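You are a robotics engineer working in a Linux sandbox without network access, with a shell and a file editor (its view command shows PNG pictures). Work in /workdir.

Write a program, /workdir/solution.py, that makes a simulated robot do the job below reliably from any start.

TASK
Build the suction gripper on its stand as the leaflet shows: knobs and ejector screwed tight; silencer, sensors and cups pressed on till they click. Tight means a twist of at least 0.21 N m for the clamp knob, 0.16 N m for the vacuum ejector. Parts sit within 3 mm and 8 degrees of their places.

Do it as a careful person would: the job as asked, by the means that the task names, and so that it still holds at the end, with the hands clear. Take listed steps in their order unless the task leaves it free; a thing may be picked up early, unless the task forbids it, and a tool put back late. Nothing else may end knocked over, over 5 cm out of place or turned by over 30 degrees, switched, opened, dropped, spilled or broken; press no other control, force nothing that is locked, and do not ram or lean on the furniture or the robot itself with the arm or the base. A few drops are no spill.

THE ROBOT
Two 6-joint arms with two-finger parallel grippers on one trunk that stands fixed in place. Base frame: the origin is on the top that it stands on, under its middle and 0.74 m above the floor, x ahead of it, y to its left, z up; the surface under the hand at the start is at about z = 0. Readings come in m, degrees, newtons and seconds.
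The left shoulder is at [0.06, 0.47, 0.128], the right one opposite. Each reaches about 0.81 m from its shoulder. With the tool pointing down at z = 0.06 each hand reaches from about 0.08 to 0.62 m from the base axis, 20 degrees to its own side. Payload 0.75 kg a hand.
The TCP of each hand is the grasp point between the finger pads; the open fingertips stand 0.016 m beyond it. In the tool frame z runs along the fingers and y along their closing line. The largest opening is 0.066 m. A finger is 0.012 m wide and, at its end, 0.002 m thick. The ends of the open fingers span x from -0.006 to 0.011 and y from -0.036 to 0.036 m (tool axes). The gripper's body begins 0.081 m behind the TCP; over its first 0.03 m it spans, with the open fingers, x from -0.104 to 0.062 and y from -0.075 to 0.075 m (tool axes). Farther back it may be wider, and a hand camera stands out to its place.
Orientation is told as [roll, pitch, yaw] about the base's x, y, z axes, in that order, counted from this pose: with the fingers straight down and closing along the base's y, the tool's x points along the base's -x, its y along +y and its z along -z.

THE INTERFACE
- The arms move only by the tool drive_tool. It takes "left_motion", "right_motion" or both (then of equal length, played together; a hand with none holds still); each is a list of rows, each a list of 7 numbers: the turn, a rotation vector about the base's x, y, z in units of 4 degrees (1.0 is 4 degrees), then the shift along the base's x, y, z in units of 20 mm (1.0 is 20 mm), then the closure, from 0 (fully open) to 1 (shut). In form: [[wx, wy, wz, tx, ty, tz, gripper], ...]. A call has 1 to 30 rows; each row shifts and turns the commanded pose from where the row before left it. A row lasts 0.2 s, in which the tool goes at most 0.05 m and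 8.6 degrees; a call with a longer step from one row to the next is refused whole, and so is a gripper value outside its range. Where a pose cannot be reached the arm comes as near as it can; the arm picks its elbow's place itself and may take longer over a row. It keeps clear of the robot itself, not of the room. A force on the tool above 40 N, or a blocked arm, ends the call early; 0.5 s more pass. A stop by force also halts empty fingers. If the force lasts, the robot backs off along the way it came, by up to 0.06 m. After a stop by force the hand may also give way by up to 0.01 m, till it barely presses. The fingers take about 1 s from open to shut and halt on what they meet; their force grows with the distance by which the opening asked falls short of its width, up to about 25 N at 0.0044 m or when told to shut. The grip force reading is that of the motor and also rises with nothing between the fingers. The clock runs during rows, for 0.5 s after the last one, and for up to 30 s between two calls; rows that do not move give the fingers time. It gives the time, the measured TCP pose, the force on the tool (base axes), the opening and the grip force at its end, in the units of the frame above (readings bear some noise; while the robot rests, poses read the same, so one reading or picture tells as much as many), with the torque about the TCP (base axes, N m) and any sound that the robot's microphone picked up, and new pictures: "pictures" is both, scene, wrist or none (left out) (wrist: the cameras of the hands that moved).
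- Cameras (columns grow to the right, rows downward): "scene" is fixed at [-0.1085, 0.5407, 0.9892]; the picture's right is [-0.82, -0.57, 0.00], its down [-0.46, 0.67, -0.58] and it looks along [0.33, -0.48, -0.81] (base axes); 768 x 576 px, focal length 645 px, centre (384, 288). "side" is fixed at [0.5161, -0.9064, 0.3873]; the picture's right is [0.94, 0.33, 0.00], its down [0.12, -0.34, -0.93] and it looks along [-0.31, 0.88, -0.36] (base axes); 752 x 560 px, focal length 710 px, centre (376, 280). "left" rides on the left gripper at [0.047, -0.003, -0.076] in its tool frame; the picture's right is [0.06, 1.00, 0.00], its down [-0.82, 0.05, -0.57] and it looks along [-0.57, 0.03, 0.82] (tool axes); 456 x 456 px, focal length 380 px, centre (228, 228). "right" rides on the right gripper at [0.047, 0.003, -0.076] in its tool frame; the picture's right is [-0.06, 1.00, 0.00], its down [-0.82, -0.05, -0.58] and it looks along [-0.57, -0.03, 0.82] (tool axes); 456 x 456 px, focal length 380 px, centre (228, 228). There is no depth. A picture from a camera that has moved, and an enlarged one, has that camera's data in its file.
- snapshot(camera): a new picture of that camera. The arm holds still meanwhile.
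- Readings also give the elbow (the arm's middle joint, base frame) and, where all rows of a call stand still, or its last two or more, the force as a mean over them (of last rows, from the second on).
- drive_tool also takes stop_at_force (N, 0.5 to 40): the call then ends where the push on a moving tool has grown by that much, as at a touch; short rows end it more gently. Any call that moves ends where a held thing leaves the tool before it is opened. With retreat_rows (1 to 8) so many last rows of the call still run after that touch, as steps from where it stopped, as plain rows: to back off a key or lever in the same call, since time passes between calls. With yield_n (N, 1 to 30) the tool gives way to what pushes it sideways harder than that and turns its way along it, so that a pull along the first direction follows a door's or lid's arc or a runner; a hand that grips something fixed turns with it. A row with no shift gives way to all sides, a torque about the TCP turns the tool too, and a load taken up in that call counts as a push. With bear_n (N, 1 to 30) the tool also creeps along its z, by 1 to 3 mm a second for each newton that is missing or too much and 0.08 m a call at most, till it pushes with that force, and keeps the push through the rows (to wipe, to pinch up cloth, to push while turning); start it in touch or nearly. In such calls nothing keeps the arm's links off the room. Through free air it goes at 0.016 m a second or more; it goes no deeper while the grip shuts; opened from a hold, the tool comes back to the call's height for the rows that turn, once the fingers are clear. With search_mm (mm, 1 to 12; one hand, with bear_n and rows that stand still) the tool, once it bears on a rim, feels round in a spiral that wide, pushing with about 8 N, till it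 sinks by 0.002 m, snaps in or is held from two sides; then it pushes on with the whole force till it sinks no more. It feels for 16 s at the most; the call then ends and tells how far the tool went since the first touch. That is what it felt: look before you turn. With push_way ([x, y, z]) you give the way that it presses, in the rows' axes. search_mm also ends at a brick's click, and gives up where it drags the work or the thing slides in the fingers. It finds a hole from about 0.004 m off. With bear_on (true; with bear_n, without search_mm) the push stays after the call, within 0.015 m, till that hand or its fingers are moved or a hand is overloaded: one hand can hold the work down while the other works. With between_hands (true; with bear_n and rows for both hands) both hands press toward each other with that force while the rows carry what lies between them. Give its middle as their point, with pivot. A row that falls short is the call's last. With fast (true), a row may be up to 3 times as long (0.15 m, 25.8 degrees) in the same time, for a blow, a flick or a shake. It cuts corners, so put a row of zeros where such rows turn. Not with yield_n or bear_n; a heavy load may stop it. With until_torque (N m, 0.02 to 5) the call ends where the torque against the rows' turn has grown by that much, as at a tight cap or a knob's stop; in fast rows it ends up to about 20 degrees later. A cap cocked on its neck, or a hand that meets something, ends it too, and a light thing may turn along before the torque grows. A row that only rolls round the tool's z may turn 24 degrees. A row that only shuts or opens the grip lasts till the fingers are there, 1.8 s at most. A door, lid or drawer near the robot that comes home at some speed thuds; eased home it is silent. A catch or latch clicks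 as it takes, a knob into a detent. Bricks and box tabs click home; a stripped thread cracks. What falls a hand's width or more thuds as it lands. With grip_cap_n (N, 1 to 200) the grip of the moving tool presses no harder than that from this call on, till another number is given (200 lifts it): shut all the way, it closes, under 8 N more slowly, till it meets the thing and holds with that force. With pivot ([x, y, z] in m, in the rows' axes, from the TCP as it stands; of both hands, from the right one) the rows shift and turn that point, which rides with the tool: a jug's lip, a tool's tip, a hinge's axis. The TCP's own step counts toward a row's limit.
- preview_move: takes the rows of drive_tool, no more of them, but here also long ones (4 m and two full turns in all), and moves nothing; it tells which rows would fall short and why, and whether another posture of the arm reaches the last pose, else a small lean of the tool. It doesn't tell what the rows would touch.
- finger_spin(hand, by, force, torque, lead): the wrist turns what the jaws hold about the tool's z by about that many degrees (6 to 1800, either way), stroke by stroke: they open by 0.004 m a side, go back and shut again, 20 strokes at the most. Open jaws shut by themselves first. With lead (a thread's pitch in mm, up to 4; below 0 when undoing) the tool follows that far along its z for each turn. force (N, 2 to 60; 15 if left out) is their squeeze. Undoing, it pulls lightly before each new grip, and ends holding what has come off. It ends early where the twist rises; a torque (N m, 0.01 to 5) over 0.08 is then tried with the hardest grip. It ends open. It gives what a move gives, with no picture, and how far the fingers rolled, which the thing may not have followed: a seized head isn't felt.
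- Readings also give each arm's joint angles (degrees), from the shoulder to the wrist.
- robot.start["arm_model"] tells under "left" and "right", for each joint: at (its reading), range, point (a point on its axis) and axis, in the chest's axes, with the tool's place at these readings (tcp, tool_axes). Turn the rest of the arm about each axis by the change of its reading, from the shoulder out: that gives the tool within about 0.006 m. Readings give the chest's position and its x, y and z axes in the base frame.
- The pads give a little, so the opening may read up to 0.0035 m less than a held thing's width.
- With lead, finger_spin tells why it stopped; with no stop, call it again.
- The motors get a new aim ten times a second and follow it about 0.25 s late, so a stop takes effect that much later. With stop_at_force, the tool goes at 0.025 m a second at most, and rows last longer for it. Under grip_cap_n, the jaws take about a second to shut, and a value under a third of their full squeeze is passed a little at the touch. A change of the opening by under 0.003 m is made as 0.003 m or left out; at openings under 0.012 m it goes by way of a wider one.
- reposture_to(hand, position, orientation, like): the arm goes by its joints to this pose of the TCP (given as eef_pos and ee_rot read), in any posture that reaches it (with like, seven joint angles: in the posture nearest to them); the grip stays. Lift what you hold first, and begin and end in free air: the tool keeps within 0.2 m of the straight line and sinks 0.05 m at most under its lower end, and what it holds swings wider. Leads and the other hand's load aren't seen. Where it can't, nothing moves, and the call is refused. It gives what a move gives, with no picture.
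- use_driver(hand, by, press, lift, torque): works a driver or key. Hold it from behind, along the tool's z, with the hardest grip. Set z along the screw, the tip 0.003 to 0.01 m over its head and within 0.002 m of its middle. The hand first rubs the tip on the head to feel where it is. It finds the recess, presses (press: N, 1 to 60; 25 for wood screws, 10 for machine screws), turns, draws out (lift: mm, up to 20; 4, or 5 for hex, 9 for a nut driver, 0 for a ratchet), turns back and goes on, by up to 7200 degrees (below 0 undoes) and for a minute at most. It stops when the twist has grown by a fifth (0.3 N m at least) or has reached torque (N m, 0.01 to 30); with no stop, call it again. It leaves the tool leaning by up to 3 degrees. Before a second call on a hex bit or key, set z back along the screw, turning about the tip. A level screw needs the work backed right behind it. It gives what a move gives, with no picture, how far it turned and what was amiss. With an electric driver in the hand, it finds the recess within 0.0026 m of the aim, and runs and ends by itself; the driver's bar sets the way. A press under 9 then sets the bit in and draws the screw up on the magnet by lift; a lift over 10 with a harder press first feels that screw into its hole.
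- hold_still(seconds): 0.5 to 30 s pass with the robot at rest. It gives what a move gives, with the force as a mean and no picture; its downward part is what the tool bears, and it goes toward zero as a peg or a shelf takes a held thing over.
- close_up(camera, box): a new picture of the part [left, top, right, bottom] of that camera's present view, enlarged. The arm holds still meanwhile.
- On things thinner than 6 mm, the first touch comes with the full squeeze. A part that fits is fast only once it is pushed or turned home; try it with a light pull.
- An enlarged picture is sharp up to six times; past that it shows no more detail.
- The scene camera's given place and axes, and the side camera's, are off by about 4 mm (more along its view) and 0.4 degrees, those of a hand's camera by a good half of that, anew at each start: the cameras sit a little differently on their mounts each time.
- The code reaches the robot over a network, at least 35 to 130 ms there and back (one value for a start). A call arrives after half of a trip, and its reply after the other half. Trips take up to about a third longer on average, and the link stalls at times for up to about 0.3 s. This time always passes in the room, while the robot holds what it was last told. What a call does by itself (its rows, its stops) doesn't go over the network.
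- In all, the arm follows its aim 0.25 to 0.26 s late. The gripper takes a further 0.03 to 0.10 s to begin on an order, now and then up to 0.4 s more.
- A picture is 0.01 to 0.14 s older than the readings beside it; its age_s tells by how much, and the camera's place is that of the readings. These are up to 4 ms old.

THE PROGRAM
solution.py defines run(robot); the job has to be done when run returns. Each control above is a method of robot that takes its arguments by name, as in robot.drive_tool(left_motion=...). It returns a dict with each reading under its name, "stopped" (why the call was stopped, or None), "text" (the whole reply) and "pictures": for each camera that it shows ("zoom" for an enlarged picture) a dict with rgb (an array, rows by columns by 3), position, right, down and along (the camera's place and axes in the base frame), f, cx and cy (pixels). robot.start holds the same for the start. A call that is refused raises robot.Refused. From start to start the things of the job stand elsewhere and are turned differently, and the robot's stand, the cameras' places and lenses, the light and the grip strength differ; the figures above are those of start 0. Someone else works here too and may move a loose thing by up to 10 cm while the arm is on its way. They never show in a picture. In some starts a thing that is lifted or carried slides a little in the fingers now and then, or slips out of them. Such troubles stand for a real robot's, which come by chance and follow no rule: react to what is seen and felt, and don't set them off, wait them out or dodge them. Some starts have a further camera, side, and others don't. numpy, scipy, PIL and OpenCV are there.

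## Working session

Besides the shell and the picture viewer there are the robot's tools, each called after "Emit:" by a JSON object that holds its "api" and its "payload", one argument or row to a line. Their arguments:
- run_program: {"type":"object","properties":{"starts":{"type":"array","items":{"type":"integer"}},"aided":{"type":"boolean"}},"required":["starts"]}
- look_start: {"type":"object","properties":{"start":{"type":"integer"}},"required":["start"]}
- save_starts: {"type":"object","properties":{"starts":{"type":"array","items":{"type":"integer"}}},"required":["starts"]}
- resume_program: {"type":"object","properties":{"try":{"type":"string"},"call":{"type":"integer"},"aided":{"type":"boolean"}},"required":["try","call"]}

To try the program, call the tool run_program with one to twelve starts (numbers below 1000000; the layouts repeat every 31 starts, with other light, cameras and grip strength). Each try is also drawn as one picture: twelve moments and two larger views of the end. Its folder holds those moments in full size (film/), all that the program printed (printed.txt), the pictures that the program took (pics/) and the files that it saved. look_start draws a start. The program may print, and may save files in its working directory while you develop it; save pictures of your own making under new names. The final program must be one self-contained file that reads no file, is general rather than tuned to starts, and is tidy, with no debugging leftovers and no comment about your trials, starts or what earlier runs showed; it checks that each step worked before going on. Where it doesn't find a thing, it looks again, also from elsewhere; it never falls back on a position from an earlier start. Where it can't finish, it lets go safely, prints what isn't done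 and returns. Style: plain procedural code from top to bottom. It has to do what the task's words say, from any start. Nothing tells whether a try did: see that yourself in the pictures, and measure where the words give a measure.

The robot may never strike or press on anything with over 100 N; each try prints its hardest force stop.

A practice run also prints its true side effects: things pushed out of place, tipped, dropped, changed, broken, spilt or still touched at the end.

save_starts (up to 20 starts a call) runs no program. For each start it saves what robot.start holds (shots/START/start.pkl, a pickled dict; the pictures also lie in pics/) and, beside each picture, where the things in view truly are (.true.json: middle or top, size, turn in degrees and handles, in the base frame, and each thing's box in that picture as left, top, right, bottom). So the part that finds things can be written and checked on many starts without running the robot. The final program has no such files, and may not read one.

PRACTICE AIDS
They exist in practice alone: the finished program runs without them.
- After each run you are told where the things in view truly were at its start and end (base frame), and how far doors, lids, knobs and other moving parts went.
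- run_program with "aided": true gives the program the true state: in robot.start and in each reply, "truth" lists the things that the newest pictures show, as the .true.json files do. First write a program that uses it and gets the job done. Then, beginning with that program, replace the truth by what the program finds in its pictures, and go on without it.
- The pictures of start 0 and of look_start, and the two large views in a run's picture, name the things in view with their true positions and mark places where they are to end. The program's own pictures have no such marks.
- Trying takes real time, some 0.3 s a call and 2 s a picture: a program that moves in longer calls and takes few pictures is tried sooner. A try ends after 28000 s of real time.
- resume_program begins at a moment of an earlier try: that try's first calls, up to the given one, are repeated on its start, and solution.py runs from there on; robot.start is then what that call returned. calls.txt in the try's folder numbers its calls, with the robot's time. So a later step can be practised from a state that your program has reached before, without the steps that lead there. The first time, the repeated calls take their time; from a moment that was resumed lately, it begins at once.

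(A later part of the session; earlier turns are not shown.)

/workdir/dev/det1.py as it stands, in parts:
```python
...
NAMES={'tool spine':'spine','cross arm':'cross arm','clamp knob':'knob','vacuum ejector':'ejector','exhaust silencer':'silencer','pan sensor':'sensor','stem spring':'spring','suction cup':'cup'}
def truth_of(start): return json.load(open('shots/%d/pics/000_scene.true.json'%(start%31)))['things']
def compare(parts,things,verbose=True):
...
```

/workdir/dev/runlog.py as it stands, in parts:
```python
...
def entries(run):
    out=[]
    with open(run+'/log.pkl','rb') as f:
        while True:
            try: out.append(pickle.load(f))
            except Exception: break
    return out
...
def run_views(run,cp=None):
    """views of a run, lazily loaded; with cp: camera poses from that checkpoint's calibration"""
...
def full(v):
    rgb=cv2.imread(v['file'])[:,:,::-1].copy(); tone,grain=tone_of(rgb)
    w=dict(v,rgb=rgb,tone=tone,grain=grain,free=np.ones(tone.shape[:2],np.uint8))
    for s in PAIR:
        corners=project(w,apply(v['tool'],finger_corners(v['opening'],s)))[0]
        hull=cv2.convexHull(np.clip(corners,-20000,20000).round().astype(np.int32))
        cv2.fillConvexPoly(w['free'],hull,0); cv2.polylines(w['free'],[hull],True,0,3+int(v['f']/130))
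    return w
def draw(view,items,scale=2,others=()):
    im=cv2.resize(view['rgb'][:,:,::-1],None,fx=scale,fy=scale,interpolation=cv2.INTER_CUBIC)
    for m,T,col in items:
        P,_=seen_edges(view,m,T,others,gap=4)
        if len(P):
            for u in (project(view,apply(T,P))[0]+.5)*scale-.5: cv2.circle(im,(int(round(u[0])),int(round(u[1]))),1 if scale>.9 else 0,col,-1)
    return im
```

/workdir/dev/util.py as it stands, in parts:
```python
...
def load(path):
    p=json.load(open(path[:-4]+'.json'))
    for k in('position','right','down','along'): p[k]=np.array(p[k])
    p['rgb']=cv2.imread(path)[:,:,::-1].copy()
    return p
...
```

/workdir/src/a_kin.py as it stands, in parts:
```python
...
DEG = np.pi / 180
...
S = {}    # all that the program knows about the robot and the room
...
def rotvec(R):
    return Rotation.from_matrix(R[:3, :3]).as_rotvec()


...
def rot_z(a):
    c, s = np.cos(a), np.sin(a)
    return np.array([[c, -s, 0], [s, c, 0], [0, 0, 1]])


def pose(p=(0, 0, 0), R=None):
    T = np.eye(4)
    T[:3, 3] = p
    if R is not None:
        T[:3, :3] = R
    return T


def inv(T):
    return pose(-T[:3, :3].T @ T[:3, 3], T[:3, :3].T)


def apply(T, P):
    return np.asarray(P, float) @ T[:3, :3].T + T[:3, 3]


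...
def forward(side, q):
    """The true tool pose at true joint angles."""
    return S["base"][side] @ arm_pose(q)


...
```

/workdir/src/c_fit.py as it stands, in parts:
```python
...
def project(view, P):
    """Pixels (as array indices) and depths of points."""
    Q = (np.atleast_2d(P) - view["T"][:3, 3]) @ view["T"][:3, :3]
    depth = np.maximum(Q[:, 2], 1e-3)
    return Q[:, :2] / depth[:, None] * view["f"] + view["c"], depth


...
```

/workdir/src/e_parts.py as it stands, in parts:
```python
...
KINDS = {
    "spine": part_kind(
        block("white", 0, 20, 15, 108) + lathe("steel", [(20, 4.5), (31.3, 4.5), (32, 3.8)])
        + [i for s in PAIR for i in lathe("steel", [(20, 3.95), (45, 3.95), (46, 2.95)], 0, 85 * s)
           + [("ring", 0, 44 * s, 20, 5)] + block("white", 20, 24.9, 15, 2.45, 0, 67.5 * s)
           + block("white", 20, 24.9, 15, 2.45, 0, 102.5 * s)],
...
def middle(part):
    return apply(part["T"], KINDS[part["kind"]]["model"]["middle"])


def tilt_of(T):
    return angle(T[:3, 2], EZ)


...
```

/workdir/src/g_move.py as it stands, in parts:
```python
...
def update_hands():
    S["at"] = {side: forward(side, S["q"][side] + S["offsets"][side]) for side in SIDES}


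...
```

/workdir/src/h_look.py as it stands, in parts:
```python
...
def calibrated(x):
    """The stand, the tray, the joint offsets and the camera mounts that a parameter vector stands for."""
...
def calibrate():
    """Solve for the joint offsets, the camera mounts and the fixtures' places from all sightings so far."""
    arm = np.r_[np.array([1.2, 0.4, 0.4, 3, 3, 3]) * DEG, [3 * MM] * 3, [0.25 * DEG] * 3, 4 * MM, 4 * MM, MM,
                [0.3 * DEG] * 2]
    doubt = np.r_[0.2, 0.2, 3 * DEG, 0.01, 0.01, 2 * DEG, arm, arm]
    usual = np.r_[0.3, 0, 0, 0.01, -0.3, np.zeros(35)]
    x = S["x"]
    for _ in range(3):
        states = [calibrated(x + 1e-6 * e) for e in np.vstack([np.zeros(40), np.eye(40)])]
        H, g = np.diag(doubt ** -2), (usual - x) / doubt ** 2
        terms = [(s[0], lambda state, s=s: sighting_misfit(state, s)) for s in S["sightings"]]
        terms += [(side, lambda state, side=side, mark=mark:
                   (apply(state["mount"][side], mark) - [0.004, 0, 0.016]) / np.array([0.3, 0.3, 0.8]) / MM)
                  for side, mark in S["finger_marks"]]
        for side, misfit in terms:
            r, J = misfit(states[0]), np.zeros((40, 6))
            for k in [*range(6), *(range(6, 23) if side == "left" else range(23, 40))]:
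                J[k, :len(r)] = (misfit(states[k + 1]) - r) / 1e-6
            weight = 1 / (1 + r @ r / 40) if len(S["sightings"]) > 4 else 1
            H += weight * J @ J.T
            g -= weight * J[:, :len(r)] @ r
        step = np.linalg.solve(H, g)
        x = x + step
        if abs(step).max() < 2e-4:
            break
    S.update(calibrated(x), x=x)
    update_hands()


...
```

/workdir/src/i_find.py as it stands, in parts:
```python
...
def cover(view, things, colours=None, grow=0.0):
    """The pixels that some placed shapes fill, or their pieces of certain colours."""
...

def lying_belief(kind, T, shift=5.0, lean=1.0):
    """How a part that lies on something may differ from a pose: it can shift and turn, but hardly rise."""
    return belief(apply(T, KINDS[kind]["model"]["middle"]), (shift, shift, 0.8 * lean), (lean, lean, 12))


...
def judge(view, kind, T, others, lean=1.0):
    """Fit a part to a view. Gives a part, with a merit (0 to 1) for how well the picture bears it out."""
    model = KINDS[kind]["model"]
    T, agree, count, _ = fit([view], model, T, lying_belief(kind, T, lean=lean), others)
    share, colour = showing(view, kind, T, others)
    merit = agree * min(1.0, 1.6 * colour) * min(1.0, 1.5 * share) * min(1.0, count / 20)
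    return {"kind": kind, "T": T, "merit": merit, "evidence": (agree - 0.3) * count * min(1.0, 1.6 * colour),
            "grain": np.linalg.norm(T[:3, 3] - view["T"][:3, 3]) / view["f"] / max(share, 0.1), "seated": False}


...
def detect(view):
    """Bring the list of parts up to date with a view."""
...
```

Emit:
{"api": "run_program", "payload": {
  "starts": [0,2,3,15,24,27],
  "aided": true
}}

```text
start 0: the program ran to its end; ended at 146 s after 47 calls; force stops 0; side effects: none; picture: runs/007_start0/film.png
truly, at the start (base frame, m): tool spine middle [0.195, 0.279, 0.023], turned 37.0 degrees; cross arm middle [0.438, 0.339, 0.025], turned -171.0 degrees; stem spring middle [0.388, 0.004, 0.013], turned 2.0 degrees; stem spring middle [0.369, -0.13, 0.008], turned 49.0 degrees; cross arm middle [0.234, 0.439, 0.025], turned 118.0 degrees; stem spring middle [0.266, -0.211, 0.027], turned -41.0 degrees; stem spring middle [0.418, -0.19, 0.013], turned 138.0 degrees; clamp knob middle [0.374, 0.234, 0.01], turned -102.0 degrees; pan sensor middle [0.065, -0.161, 0.008], turned 8.0 degrees; suction cup middle [0.436, -0.275, 0.012], turned 170.0 degrees; suction cup middle [0.385, -0.44, 0.012], turned 175.0 degrees; clamp knob middle [0.105, 0.101, 0.01], turned -151.0 degrees; pan sensor middle [0.143, -0.024, 0.008], turned -164.0 degrees; suction cup middle [0.126, -0.357, 0.012], turned -39.0 degrees; suction cup middle [0.285, -0.145, 0.013], turned 123.0 degrees; vacuum ejector middle [0.232, -0.436, 0.014], turned -125.0 degrees
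truly, at the end (base frame, m): tool spine middle [0.195, 0.279, 0.023], turned 37.0 degrees; cross arm middle [0.438, 0.339, 0.025], turned -171.0 degrees; stem spring middle [0.388, 0.004, 0.013], turned 2.0 degrees; stem spring middle [0.369, -0.13, 0.008], turned 49.0 degrees; cross arm middle [0.234, 0.439, 0.025], turned 118.0 degrees; stem spring middle [0.266, -0.211, 0.027], turned -41.0 degrees; stem spring middle [0.418, -0.19, 0.013], turned 138.0 degrees; clamp knob middle [0.374, 0.234, 0.01], turned -102.0 degrees; pan sensor middle [0.065, -0.161, 0.008], turned 8.0 degrees; suction cup middle [0.436, -0.275, 0.012], turned 170.0 degrees; suction cup middle [0.385, -0.44, 0.012], turned 175.0 degrees; clamp knob middle [0.105, 0.101, 0.01], turned -151.0 degrees; pan sensor middle [0.143, -0.024, 0.008], turned -164.0 degrees; suction cup middle [0.126, -0.357, 0.012], turned -39.0 degrees; suction cup middle [0.285, -0.145, 0.013], turned 123.0 degrees; vacuum ejector middle [0.232, -0.436, 0.014], turned -125.0 degrees

start 2: the program ran to its end; ended at 174 s after 50 calls; force stops 0; side effects: none; picture: runs/007_start2/film.png
truly, at the start (base frame, m): tool spine middle [0.403, 0.414, 0.023], turned -171.0 degrees; cross arm middle [0.068, 0.257, 0.025], turned -167.0 degrees; stem spring middle [0.389, -0.282, 0.013], turned -76.0 degrees; stem spring middle [0.191, -0.465, 0.013], turned -31.0 degrees; cross arm middle [0.234, 0.198, 0.025], turned -97.0 degrees; stem spring middle [0.295, -0.143, 0.008], turned -166.0 degrees; stem spring middle [0.175, -0.129, 0.013], turned -71.0 degrees; clamp knob middle [0.359, 0.174, 0.01], turned -146.0 degrees; pan sensor middle [0.353, -0.123, 0.008], turned -59.0 degrees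; suction cup middle [0.257, 0.059, 0.024], turned 114.0 degrees; suction cup middle [0.457, -0.316, 0.012], turned -25.0 degrees; clamp knob middle [0.332, 0.318, 0.01], turned -168.0 degrees; pan sensor middle [0.382, -0.04, 0.008], turned 33.0 degrees; suction cup middle [0.301, -0.464, 0.012], turned -28.0 degrees; suction cup middle [0.296, -0.235, 0.026], turned -6.0 degrees; vacuum ejector middle [0.148, -0.008, 0.014], turned 160.0 degrees
truly, at the end (base frame, m): tool spine middle [0.403, 0.414, 0.023], turned -171.0 degrees; cross arm middle [0.068, 0.257, 0.025], turned -167.0 degrees; stem spring middle [0.389, -0.282, 0.013], turned -76.0 degrees; stem spring middle [0.191, -0.465, 0.013], turned -31.0 degrees; cross arm middle [0.234, 0.198, 0.025], turned -97.0 degrees; stem spring middle [0.295, -0.143, 0.008], turned -166.0 degrees; stem spring middle [0.175, -0.129, 0.013], turned -71.0 degrees; clamp knob middle [0.359, 0.174, 0.01], turned -146.0 degrees; pan sensor middle [0.353, -0.123, 0.008], turned -59.0 degrees; suction cup middle [0.257, 0.059, 0.024], turned 114.0 degrees; suction cup middle [0.457, -0.316, 0.012], turned -25.0 degrees; clamp knob middle [0.332, 0.318, 0.01], turned -168.0 degrees; pan sensor middle [0.382, -0.04, 0.008], turned 33.0 degrees; suction cup middle [0.301, -0.464, 0.012], turned -28.0 degrees; suction cup middle [0.296, -0.235, 0.026], turned -6.0 degrees; vacuum ejector middle [0.148, -0.008, 0.014], turned 160.0 degrees

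start 3: the program ran to its end; ended at 147 s after 45 calls; force stops 0; side effects: none; picture: runs/007_start3/film.png
truly, at the start (base frame, m): tool spine middle [0.099, 0.212, 0.023], turned -16.0 degrees; cross arm middle [0.179, 0.358, 0.025], turned 166.0 degrees; stem spring middle [0.346, 0.098, 0.025], turned -11.0 degrees; stem spring middle [0.317, -0.006, 0.025], turned 144.0 degrees; cross arm middle [0.371, 0.289, 0.025], turned -176.0 degrees; stem spring middle [0.433, -0.366, 0.013], turned -85.0 degrees; stem spring middle [0.216, -0.168, 0.013], turned 66.0 degrees; clamp knob middle [0.457, 0.169, 0.01], turned 64.0 degrees; pan sensor middle [0.159, -0.029, 0.008], turned -56.0 degrees; suction cup middle [0.192, -0.238, 0.012], turned 46.0 degrees; suction cup middle [0.382, -0.426, 0.012], turned 62.0 degrees; clamp knob middle [0.484, 0.258, 0.01], turned 6.0 degrees; pan sensor middle [0.439, -0.219, 0.008], turned -119.0 degrees; suction cup middle [0.162, -0.165, 0.012], turned -154.0 degrees; suction cup middle [0.224, -0.355, 0.012], turned 175.0 degrees; vacuum ejector middle [0.472, 0.108, 0.014], turned -37.0 degrees
truly, at the end (base frame, m): tool spine middle [0.099, 0.212, 0.023], turned -16.0 degrees; cross arm middle [0.179, 0.358, 0.025], turned 166.0 degrees; stem spring middle [0.346, 0.098, 0.025], turned -11.0 degrees; stem spring middle [0.317, -0.006, 0.025], turned 144.0 degrees; cross arm middle [0.371, 0.289, 0.025], turned -176.0 degrees; stem spring middle [0.433, -0.366, 0.013], turned -85.0 degrees; stem spring middle [0.216, -0.168, 0.013], turned 66.0 degrees; clamp knob middle [0.457, 0.169, 0.01], turned 64.0 degrees; pan sensor middle [0.159, -0.029, 0.008], turned -56.0 degrees;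 suction cup middle [0.192, -0.238, 0.012], turned 46.0 degrees; suction cup middle [0.382, -0.426, 0.012], turned 62.0 degrees; clamp knob middle [0.484, 0.258, 0.01], turned 6.0 degrees; pan sensor middle [0.439, -0.219, 0.008], turned -119.0 degrees; suction cup middle [0.162, -0.165, 0.012], turned -154.0 degrees; suction cup middle [0.224, -0.355, 0.012], turned 175.0 degrees; vacuum ejector middle [0.472, 0.108, 0.014], turned -37.0 degrees

start 15: the program ran to its end; ended at 147 s after 48 calls; force stops 0; side effects: none; picture: runs/007_start15/film.png
truly, at the start (base frame, m): tool spine middle [0.239, 0.282, 0.023], turned -170.0 degrees; cross arm middle [0.426, 0.248, 0.025], turned -140.0 degrees; stem spring middle [0.453, -0.131, 0.013], turned -16.0 degrees; stem spring middle [0.179, -0.037, 0.013], turned 90.0 degrees; cross arm middle [0.365, 0.432, 0.025], turned -10.0 degrees; stem spring middle [0.351, -0.234, 0.027], turned 177.0 degrees; stem spring middle [0.47, -0.197, 0.013], turned 82.0 degrees; clamp knob middle [0.299, 0.446, 0.01], turned 68.0 degrees; pan sensor middle [0.11, -0.213, 0.008], turned 92.0 degrees; suction cup middle [0.422, -0.026, 0.012], turned 64.0 degrees; suction cup middle [0.188, 0.143, 0.012], turned 22.0 degrees; clamp knob middle [0.526, 0.412, 0.01], turned 102.0 degrees; pan sensor middle [0.073, -0.147, 0.008], turned 85.0 degrees; suction cup middle [0.281, -0.37, 0.012], turned -44.0 degrees; suction cup middle [0.188, -0.087, 0.012], turned 49.0 degrees; vacuum ejector middle [0.211, 0.007, 0.014], turned 71.0 degrees
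truly, at the end (base frame, m): tool spine middle [0.239, 0.282, 0.023], turned -170.0 degrees; cross arm middle [0.426, 0.248, 0.025], turned -140.0 degrees; stem spring middle [0.453, -0.131, 0.013], turned -16.0 degrees; stem spring middle [0.179, -0.037, 0.013], turned 90.0 degrees; cross arm middle [0.365, 0.432, 0.025], turned -10.0 degrees; stem spring middle [0.351, -0.234, 0.027], turned 177.0 degrees; stem spring middle [0.47, -0.197, 0.013], turned 82.0 degrees; clamp knob middle [0.299, 0.446, 0.01], turned 68.0 degrees; pan sensor middle [0.11, -0.213, 0.008], turned 92.0 degrees; suction cup middle [0.422, -0.026, 0.012], turned 64.0 degrees; suction cup middle [0.188, 0.143, 0.012], turned 22.0 degrees; clamp knob middle [0.526, 0.412, 0.01], turned 102.0 degrees; pan sensor middle [0.073, -0.147, 0.008], turned 85.0 degrees; suction cup middle [0.281, -0.37, 0.012], turned -44.0 degrees; suction cup middle [0.188, -0.087, 0.012], turned 49.0 degrees; vacuum ejector middle [0.211, 0.007, 0.014], turned 71.0 degrees

start 24: the program ran to its end; ended at 156 s after 47 calls; force stops 0; side effects: none; picture: runs/007_start24/film.png
truly, at the start (base frame, m): tool spine middle [0.113, 0.317, 0.023], turned -15.0 degrees; cross arm middle [0.451, 0.204, 0.025], turned -18.0 degrees; stem spring middle [0.46, -0.163, 0.008], turned -95.0 degrees; stem spring middle [0.31, -0.153, 0.027], turned 145.0 degrees; cross arm middle [0.389, 0.52, 0.025], turned -79.0 degrees; stem spring middle [0.206, -0.2, 0.013], turned -155.0 degrees; stem spring middle [0.256, -0.109, 0.013], turned -169.0 degrees; clamp knob middle [0.381, 0.227, 0.01], turned 62.0 degrees; pan sensor middle [0.145, -0.083, 0.008], turned -5.0 degrees; suction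 cup middle [0.172, -0.268, 0.012], turned 106.0 degrees; suction cup middle [0.352, -0.311, 0.026], turned 67.0 degrees; clamp knob middle [0.489, 0.315, 0.01], turned -115.0 degrees; pan sensor middle [0.478, -0.089, 0.008], turned -174.0 degrees; suction cup middle [0.196, -0.408, 0.012], turned -111.0 degrees; suction cup middle [0.223, -0.036, 0.013], turned -39.0 degrees; vacuum ejector middle [0.505, -0.267, 0.014], turned -30.0 degrees
truly, at the end (base frame, m): tool spine middle [0.113, 0.317, 0.023], turned -15.0 degrees; cross arm middle [0.451, 0.204, 0.025], turned -18.0 degrees; stem spring middle [0.46, -0.163, 0.008], turned -95.0 degrees; stem spring middle [0.31, -0.153, 0.027], turned 145.0 degrees; cross arm middle [0.389, 0.52, 0.025], turned -79.0 degrees; stem spring middle [0.206, -0.2, 0.013], turned -155.0 degrees; stem spring middle [0.256, -0.109, 0.013], turned -169.0 degrees; clamp knob middle [0.381, 0.227, 0.01], turned 62.0 degrees; pan sensor middle [0.145, -0.083, 0.008], turned -5.0 degrees; suction cup middle [0.172, -0.268, 0.012], turned 106.0 degrees; suction cup middle [0.352, -0.311, 0.026], turned 67.0 degrees; clamp knob middle [0.489, 0.315, 0.01], turned -115.0 degrees; pan sensor middle [0.478, -0.089, 0.008], turned -174.0 degrees; suction cup middle [0.196, -0.408, 0.012], turned -111.0 degrees; suction cup middle [0.223, -0.036, 0.013], turned -39.0 degrees; vacuum ejector middle [0.505, -0.267, 0.014], turned -30.0 degrees

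start 27: the program ran to its end; ended at 145 s after 44 calls; force stops 0; side effects: none; picture: runs/007_start27/film.png
truly, at the start (base frame, m): tool spine middle [0.321, 0.304, 0.023], turned 168.0 degrees; cross arm middle [0.106, 0.231, 0.025], turned 112.0 degrees; stem spring middle [0.272, -0.237, 0.027], turned -81.0 degrees; stem spring middle [0.156, -0.329, 0.013], turned -143.0 degrees; cross arm middle [0.07, 0.32, 0.025], turned -90.0 degrees; stem spring middle [0.393, -0.361, 0.013], turned 45.0 degrees; stem spring middle [0.455, -0.145, 0.013], turned -130.0 degrees; clamp knob middle [0.371, 0.221, 0.01], turned -175.0 degrees; pan sensor middle [0.42, 0.081, 0.008], turned -96.0 degrees; suction cup middle [0.305, -0.188, 0.026], turned -164.0 degrees; suction cup middle [0.436, -0.3, 0.012], turned -29.0 degrees; clamp knob middle [0.22, 0.47, 0.01], turned 34.0 degrees; pan sensor middle [0.109, -0.306, 0.008], turned -89.0 degrees; suction cup middle [0.256, -0.369, 0.012], turned -77.0 degrees; suction cup middle [0.229, -0.057, 0.02], turned 161.0 degrees; vacuum ejector middle [0.429, 0.18, 0.014], turned 72.0 degrees
truly, at the end (base frame, m): tool spine middle [0.321, 0.304, 0.023], turned 168.0 degrees; cross arm middle [0.106, 0.231, 0.025], turned 112.0 degrees; stem spring middle [0.272, -0.237, 0.027], turned -81.0 degrees; stem spring middle [0.156, -0.329, 0.013], turned -143.0 degrees; cross arm middle [0.07, 0.32, 0.025], turned -90.0 degrees; stem spring middle [0.393, -0.361, 0.013], turned 45.0 degrees; stem spring middle [0.455, -0.145, 0.013], turned -130.0 degrees; clamp knob middle [0.371, 0.221, 0.01], turned -175.0 degrees; pan sensor middle [0.42, 0.081, 0.008], turned -96.0 degrees; suction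 cup middle [0.305, -0.188, 0.026], turned -164.0 degrees; suction cup middle [0.436, -0.3, 0.012], turned -29.0 degrees; clamp knob middle [0.22, 0.47, 0.01], turned 34.0 degrees; pan sensor middle [0.109, -0.306, 0.008], turned -89.0 degrees; suction cup middle [0.256, -0.369, 0.012], turned -77.0 degrees; suction cup middle [0.229, -0.057, 0.02], turned 161.0 degrees; vacuum ejector middle [0.429, 0.18, 0.014], turned 72.0 degrees
```

```bash
cd /workdir && cat > dev/det2.py <<'E'
from det1 import *
import sys
def silencer_truth(run):
    for e in entries(run):
        if e[0]=='call':
            for t in e[4].get('truth') or []:
                if t['name']=='exhaust silencer': return [t]
    return []
def all_truth(run):
    start=int(run.split('start')[1]); t=truth_of(start)
    return t+([] if any(x['name']=='exhaust silencer' for x in t) else silencer_truth(run))
if __name__=='__main__':
  for run in sorted(glob.glob('runs/%s_*'%sys.argv[1])):
    st=pickle.load(open(glob.glob(run+'/cp_*')[0],'rb'))[0]; S.clear(); S.update(st)
    print(run, open(run+'/notes.txt').readline().strip()); print('   '+'\n   '.join(compare(S['parts'],all_truth(run),verbose=len(sys.argv)>2)))
E
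python3 dev/det2.py 007 v
```

```text
runs/007_start0 47  146.3 28 chi 1.693 unseen 3.141 cpu 9.409
   BAD cross arm [-9  3  1] t0/0 dy0 m0.84
   BAD cross arm [-9  5  0] t0/0 dy0 m0.71
   BAD cup [-8 12  0] t0/0 dy0 m0.81
   BAD cup [-7 13  0] t58/59 dy0 m0.64
   BAD cup [-4 11  0] t0/0 dy0 m0.99
   cup [-5  5  0] t0/0 dy0 m0.90
   BAD ejector [-5  7 -1] t90/90 dy1 m0.70
   BAD knob [-9  5  0] t0/0 dy0 m0.78
   BAD knob [-15   4   0] t0/0 dy0 m0.80
   BAD sensor [-9  1 -1] t90/90 dy-9 m0.41
   sensor [-5  2 -1] t90/90 dy1 m0.49
   EXTRA silencer [ 400 -267    8] t89 m0.57
   BAD spine [-8  3  0] t0/0 dy0 m0.78
   spring [-5  5  0] t0/0 dy0 m0.97
   spring [-3  3  0] t90/90 dy94 m0.68
   BAD spring [-7 11  0] t0/0 dy0 m0.90
   BAD spring [-8  8  0] t0/0 dy0 m0.90
runs/007_start15 48  147.4 27 chi 1.91 unseen 6.02 cpu 11.647
   cross arm [2 0 0] t0/0 dy0 m0.69
   cross arm [-3  1  1] t0/0 dy0 m0.85
   cup [ 1 -2  0] t179/180 dy0 m0.78
   cup [ 0 -2  0] t0/0 dy0 m0.86
   cup [-1 -2  0] t0/0 dy0 m0.84
   cup [-1 -1  0] t0/0 dy0 m0.87
   ejector [ 0 -2 -1] t90/90 dy0 m0.79
   knob [-3  1  0] t0/0 dy0 m0.78
   knob [-4  0  0] t0/0 dy0 m0.75
   sensor [2 0 0] t90/90 dy-8 m0.47
   sensor [-1 -1 -1] t89/90 dy0 m0.63
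   EXTRA silencer [547 -54   9] t89 m0.45
   EXTRA silencer [ 374 -337    8] t89 m0.67
   spine [-3  1  0] t0/0 dy0 m0.79
   spring [ 0 -1  0] t0/0 dy0 m0.95
   spring [-1 -2  0] t0/0 dy0 m0.93
   spring [-1 -3  0] t0/0 dy0 m0.94
   spring [-1 -3  0] t0/0 dy0 m0.93
runs/007_start2 50  173.7 31 chi 8.473 unseen 1.863 cpu 11.485
   cross arm [ 6 -4  0] t0/0 dy0 m0.74
   cross arm [-2  1  0] t0/0 dy0 m0.44
   cup [-1 -7  0] t0/0 dy0 m0.85
   cup [ 5 -5  0] t0/0 dy0 m0.75
   cup [-2 -5  0] t0/0 dy0 m0.89
   cup [ 0 -5  0] t0/0 dy0 m0.93
   ejector [-3 -1 -1] t90/90 dy0 m0.71
   knob [-4  0  0] t0/0 dy0 m0.79
   EXTRA knob [ 539 -251   12] t53 m0.46
   knob [-3  0  0] t0/0 dy0 m0.77
   sensor [-3  0 -1] t90/90 dy0 m0.77
   sensor [-3 -1 -1] t89/90 dy-94 m0.57
   EXTRA silencer [ 214 -224   22] t89 m0.41
   EXTRA silencer [622 183   9] t89 m0.49
   spine [-4  0  0] t2/0 dy0 m0.90
   spring [ 2 -5  0] t90/90 dy-93 m0.68
   spring [-2  0  0] t0/0 dy0 m0.89
   spring [-2 -3  0] t0/0 dy0 m0.90
   spring [ 0 -6  0] t0/0 dy0 m0.87
runs/007_start24 47  155.5 32 chi 1.503 unseen 2.169 cpu 15.018
   cross arm [-2  1  0] t0/0 dy0 m0.81
   cross arm [-2  1  0] t0/0 dy0 m0.84
   cup [0 1 0] t59/59 dy0 m0.75
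   cup [-1  2  0] t0/0 dy0 m0.90
   cup [-1  2  0] t0/0 dy0 m1.00
   cup [-1  2  0] t179/180 dy0 m0.80
   ejector [ 6 -1  0] t89/90 dy179 m0.77
   EXTRA knob [ 295 -603   15] t89 m0.43
   EXTRA knob [ 328 -604   15] t90 m0.47
   EXTRA knob [ 643 -179   12] t54 m0.43
   EXTRA knob [ 610 -180   12] t53 m0.41
   BAD knob [-6 -7  0] t0/0 dy0 m0.53
   BAD knob [-2 -5  5] t90/0 dy0 m0.45
   sensor [ 0  2 -1] t89/90 dy3 m0.66
   EXTRA silencer [ 372 -224   23] t89 m0.49
   spine [-2  0  0] t0/0 dy0 m0.84
   spring [-3  1  0] t0/0 dy0 m0.91
   spring [-1  2  0] t0/0 dy0 m0.94
   spring [-2  2  0] t0/0 dy0 m0.86
   spring [0 1 0] t89/90 dy82 m0.71
   MISSING pan sensor [0.478, -0.089, 0.008] t90
runs/007_start27 44  145.4 25 chi 3.338 unseen 4.895 cpu 8.027
   cross arm [ 5 -1  0] t0/0 dy0 m0.59
   cross arm [ 3 -2  0] t0/0 dy0 m0.86
   BAD cup [-4 -7  0] t0/0 dy0 m0.87
   BAD cup [ -6 -11   0] t0/0 dy0 m1.00
   BAD cup [-7 -7  0] t0/0 dy0 m0.83
   BAD cup [ 0 -1 -8] t0/146 dy0 m0.54
   ejector [ 2 -7 -1] t89/90 dy-1 m0.83
   BAD knob [ 5 -9  0] t0/0 dy0 m0.70
   BAD knob [ 7 -4  0] t0/0 dy0 m0.79
   sensor [-5 -3  0] t90/90 dy-1 m0.58
   sensor [-3 -7 -1] t89/90 dy-2 m0.55
   EXTRA silencer [158 111   9] t89 m0.62
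   spine [ 4 -5  0] t0/0 dy0 m0.87
   BAD spring [-4 -7  0] t0/0 dy0 m0.97
   BAD spring [ -2 -10   0] t0/0 dy0 m0.92
   BAD spring [ -7 -10   0] t0/0 dy0 m0.93
   spring [-5 -4  0] t0/0 dy0 m0.96
runs/007_start3 45  146.5 25 chi 2.097 unseen 3.667 cpu 8.268
   BAD cross arm [9 0 0] t0/0 dy0 m0.80
   cross arm [7 0 0] t0/0 dy0 m0.79
   BAD cup [ 9 -1  0] t0/0 dy0 m0.88
   BAD cup [ 8 -2  0] t0/0 dy0 m0.86
   BAD cup [ 9 -2  0] t179/180 dy0 m0.80
   BAD cup [10 -1  0] t0/0 dy0 m0.90
   BAD ejector [12 -2 -1] t90/90 dy0 m0.77
   BAD knob [10 -3  0] t0/0 dy0 m0.76
   BAD knob [9 0 0] t0/0 dy0 m0.79
   BAD sensor [10 -3  0] t89/90 dy-1 m0.72
   BAD sensor [ 9 -4  0] t90/90 dy0 m0.66
   EXTRA silencer [ 500 -331    9] t89 m0.59
   BAD spine [9 0 0] t0/0 dy0 m0.82
   BAD spring [11 -3  0] t0/0 dy0 m0.82
   BAD spring [10  0  0] t0/0 dy0 m0.93
   BAD spring [10 -1  0] t0/0 dy0 m0.94
   BAD spring [ 9 -4  0] t0/0 dy0 m0.90
```

```bash
cd /workdir && python3 - <<'E'
import sys; sys.path.insert(0,'dev')
from det1 import *
for run in sorted(glob.glob('runs/007_*')):
    names={}
    for e in entries(run):
        if e[0]=='call':
            for t in e[4].get('truth') or []:
                names[t['name']]=t
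    print(run,[ (k,v['centre'],v['yaw'],v['tilt']) for k,v in names.items() if k not in NAMES or 'sil' in k])
e=[e for e in entries(run) if e[0]=='call']
print([ (x[2],len(x[4].get('truth') or [])) for x in e])
A=np.array([t['centre'] for s in range(31) for t in truth_of(s)]); print(A.min(0),A.max(0))
E
ls runs/007_start24 runs/007_start24/pics | head -30
```

```text
runs/007_start0 []
runs/007_start15 []
runs/007_start2 []
runs/007_start24 []
runs/007_start27 []
runs/007_start3 []
[('drive_tool', 16), ('drive_tool', 16), ('snapshot', 16), ('drive_tool', 16), ('drive_tool', 16), ('drive_tool', 16), ('drive_tool', 16), ('drive_tool', 16), ('drive_tool', 16), ('drive_tool', 16), ('drive_tool', 16), ('drive_tool', 16), ('drive_tool', 16), ('drive_tool', 16), ('drive_tool', 16), ('drive_tool', 16), ('drive_tool', 16), ('drive_tool', 16), ('drive_tool', 16), ('drive_tool', 16), ('drive_tool', 16), ('drive_tool', 16), ('drive_tool', 16), ('drive_tool', 16), ('drive_tool', 16), ('drive_tool', 16), ('drive_tool', 16), ('drive_tool', 16), ('drive_tool', 16), ('drive_tool', 16), ('drive_tool', 16), ('drive_tool', 16), ('drive_tool', 16), ('drive_tool', 16), ('drive_tool', 16), ('drive_tool', 16), ('drive_tool', 16), ('drive_tool', 16), ('drive_tool', 16), ('drive_tool', 16), ('drive_tool', 16), ('drive_tool', 16), ('drive_tool', 16), ('drive_tool', 16), ('drive_tool', 16)]
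[-0.029 -0.527  0.008] [0.583 0.575 0.028]
runs/007_start24:
calls.txt
cp_47.pkl
film
film.png
log.pkl
notes.txt
pics
printed.txt
solution.py

runs/007_start24/pics:
000_left.json
000_left.png
000_right.json
000_right.png
000_scene.json
000_scene.png
000_side.json
000_side.png
004_scene.json
004_scene.png
005_right.json
005_right.png
006_right.json
006_right.png
008_right.json
008_right.png
009_right.json
009_right.png
```

View /workdir/runs/007_start24/film.png

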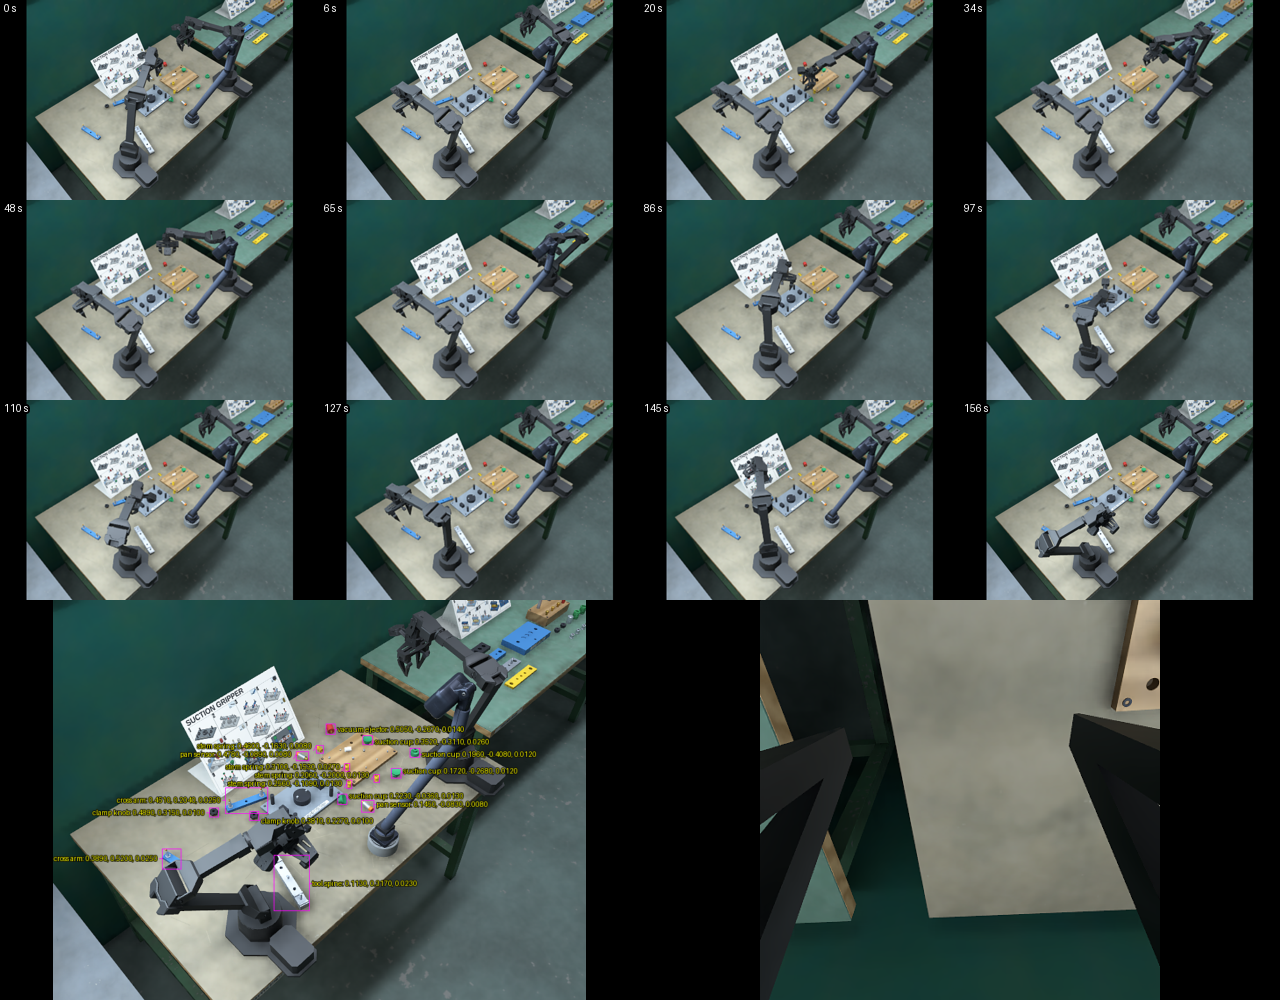

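```bash
cd /workdir && python3 - <<'E'
s=open('src/h_look.py').read()
s=s.replace('''    S.update(calibrated(x), x=x)
    update_hands()
''','''    before = S["stand"]
    S.update(calibrated(x), x=x)
    for part in S["parts"]:
        part["T"] = S["stand"] @ inv(before) @ part["T"]
    update_hands()
''')
open('src/h_look.py','w').write(s)
s=open('src/i_find.py').read()
s=s.replace('''def lying_belief(''','''def standing_out(view, kind, T):
    """What share of the pixels just round a part has another colour."""
    body = [(KINDS[kind]["bulk"], T)]
    rim = cover(view, body, grow=0.007) & ~cover(view, body, grow=0.003) & (view["free"] > 0)
    return 1 - view["paints"][KINDS[kind]["colour"]][rim].mean() if rim.any() else 0.0


def lying_belief(''')
s=s.replace('''    merit = agree * min(1.0, 1.6 * colour) * min(1.0, 1.5 * share) * min(1.0, count / 20)
    return {"kind": kind, "T": T, "merit": merit, "evidence": (agree - 0.3) * count * min(1.0, 1.6 * colour),
''','''    colour = min(1.0, 1.6 * colour) * min(1.0, 1.15 * standing_out(view, kind, T))
    merit = agree * colour * min(1.0, 1.5 * share) * min(1.0, count / 20)
    return {"kind": kind, "T": T, "merit": merit, "evidence": (agree - 0.3) * count * colour,
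''')
open('src/i_find.py','w').write(s)
E
cat > dev/det3.py <<'E'
from det1 import *
import sys
def gauge(parts,things):
    A=[];B=[]
    for p in parts:
        c=middle(p); m=[t for t in things if NAMES[t['name']]==p['kind'] and np.linalg.norm(np.array(t['centre'])-c)<.025]
        if m and p['merit']>.6: A.append(m[0]['centre'][:2]); B.append(c[:2])
    A=np.array(A);B=np.array(B); a=A-A.mean(0); b=B-B.mean(0)
    th=np.arctan2((a[:,0]*b[:,1]-a[:,1]*b[:,0]).sum(),(a*b).sum()); R=rot_z(th)
    return pose(np.r_[B.mean(0),0]-R@np.r_[A.mean(0),0],R)
def crop(w,p,size=150):
    m=KINDS[p['kind']]['model']; im=draw(w,[(m,p['T'],(255,0,255))],scale=3)
    u,d=project(w,middle(p)); r=int(max(m['radius']*1.5,.03)*w['f']/d[0]*3); u=(u[0]*3).astype(int)
    im=cv2.copyMakeBorder(im,r,r,r,r,cv2.BORDER_CONSTANT)[max(u[1],0):u[1]+2*r,max(u[0],0):u[0]+2*r]
    im=cv2.resize(im,(size,size),interpolation=cv2.INTER_AREA)
    cv2.putText(im,'%s %.2f t%d n%d'%(p['kind'][:3],p['merit'],tilt_of(p['T'])/DEG,w['n']),(2,12),0,.4,(0,255,255),1); return im
def replay(run,want=()):
    st=pickle.load(open(sorted(glob.glob(run+'/cp_*'))[0],'rb'))[0]; S.clear(); S.update(st); S['balance']={}; S['parts']=[]; tiles=[]
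    t0=time.time(); n=0
    for v in run_views(run):
        if v['f']>500: continue
        v['tool']=forward(v['side'],v['q']+S['offsets'][v['side']]); v['T']=v['tool']@S['mount'][v['side']]
        w=full(v); before=[(p,p['T']) for p in S['parts']]; detect(w); n+=1
        for p in S['parts']:
            if p['kind'] in want and not any(p is b and p['T'] is T for b,T in before): tiles.append(crop(w,p))
    things=truth_of(int(run.split('start')[1])); G=gauge(S['parts'],things)
    things=[dict(t,centre=apply(G,t['centre']).round(4)) for t in things]
    print(run,'%.2f s/view'%((time.time()-t0)/n),'gauge',(G[:2,3]*1000).round(),(rotvec(G)[2]/DEG).round(2),'; '.join(compare(S['parts'],things,verbose=False)),'| low:',[(p['kind'],round(float(p['merit']),2)) for p in S['parts'] if p['merit']<.6])
    return tiles
if __name__=='__main__':
    rows=[replay(r,sys.argv[2].split(',')) for r in sorted(glob.glob('runs/%s_*'%sys.argv[1]))]
    n=min(12,max(map(len,rows))); blank=np.zeros((150,150,3),np.uint8)
    cv2.imwrite('tmp/det.png',np.vstack([np.hstack((r+[blank]*n)[:n]) for r in rows]))
E
python3 dev/det3.py 007 silencer,sensor,ejector
```

```text
Traceback (most recent call last):
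  File "/workdir/dev/det3.py", line 31, in <module>
    rows=[replay(r,sys.argv[2].split(',')) for r in sorted(glob.glob('runs/%s_*'%sys.argv[1]))]
          ~~~~~~^^^^^^^^^^^^^^^^^^^^^^^^^^
  File "/workdir/dev/det3.py", line 28, in replay
    print(run,'%.2f s/view'%((time.time()-t0)/n),'gauge',(G[:2,3]*1000).round(),(rotvec(G)[2]/DEG).round(2),'; '.join(compare(S['parts'],things,verbose=False)),'| low:',[(p['kind'],round(float(p['merit']),2)) for p in S['parts'] if p['merit']<.6])
                                                                                                                      ~~~~~~~^^^^^^^^^^^^^^^^^^^^^^^^^^^^^^^^^
  File "/workdir/dev/det1.py", line 9, in compare
    t=min(m,key=lambda t:np.linalg.norm(np.array(t['centre'])-c)); left.remove(t)
                                                                   ~~~~~~~~~~~^^^
ValueError: The truth value of an array with more than one element is ambiguous. Use a.any() or a.all()
```

View /workdir/tmp/det.png

```text
The path /workdir/tmp/det.png does not exist. Please provide a valid path.
```

```bash
cd /workdir && sed -i "s/centre=apply(G,t\['centre'\]).round(4))/centre=apply(G,t['centre']).round(4).tolist())/" dev/det3.py && python3 dev/det3.py 007 silencer,sensor,ejector
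```

```text
runs/007_start0 0.15 s/view gauge [-6.  1.] 0.45 EXTRA silencer [ 404 -274    9] t89 m0.59; BAD spring [-2  8  5] t0/90 dy-23 m0.45 | low: [('silencer', 0.59), ('sensor', 0.41), ('spring', 0.45), ('sensor', 0.49)]
runs/007_start15 0.23 s/view gauge [-2.  0.] 0.04 EXTRA silencer [ 374 -334    8] t89 m0.67 | low: [('sensor', 0.41)]
runs/007_start2 0.16 s/view gauge [-3. -0.] 0.11 BAD knob [3 3 0] t179/0 dy0 m0.51; EXTRA knob [ 526 -242   12] t53 m0.44; EXTRA knob [ 566 -243   12] t53 m0.47; EXTRA silencer [ 214 -225   22] t89 m0.41; EXTRA silencer [622 183   9] t89 m0.44 | low: [('knob', 0.51), ('knob', 0.44), ('knob', 0.47), ('sensor', 0.47), ('sensor', 0.57), ('silencer', 0.41), ('silencer', 0.44)]
runs/007_start24 0.17 s/view gauge [-1. -0.] 0.16 BAD knob [ 0 -6  5] t90/0 dy0 m0.45; EXTRA silencer [ 372 -229   22] t90 m0.41 | low: [('spring', 0.41), ('sensor', 0.49), ('silencer', 0.41), ('knob', 0.45)]
runs/007_start27 0.16 s/view gauge [-0.  0.] -0.94 BAD cup [ 1  3 -8] t0/146 dy0 m0.54; EXTRA silencer [158 112   9] t89 m0.69 | low: [('cross arm', 0.6), ('sensor', 0.55), ('sensor', 0.47), ('cup', 0.54)]
runs/007_start3 0.14 s/view gauge [9. 0.] 0.0 EXTRA silencer [ 500 -328    9] t89 m0.59 | low: [('silencer', 0.59)]
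```

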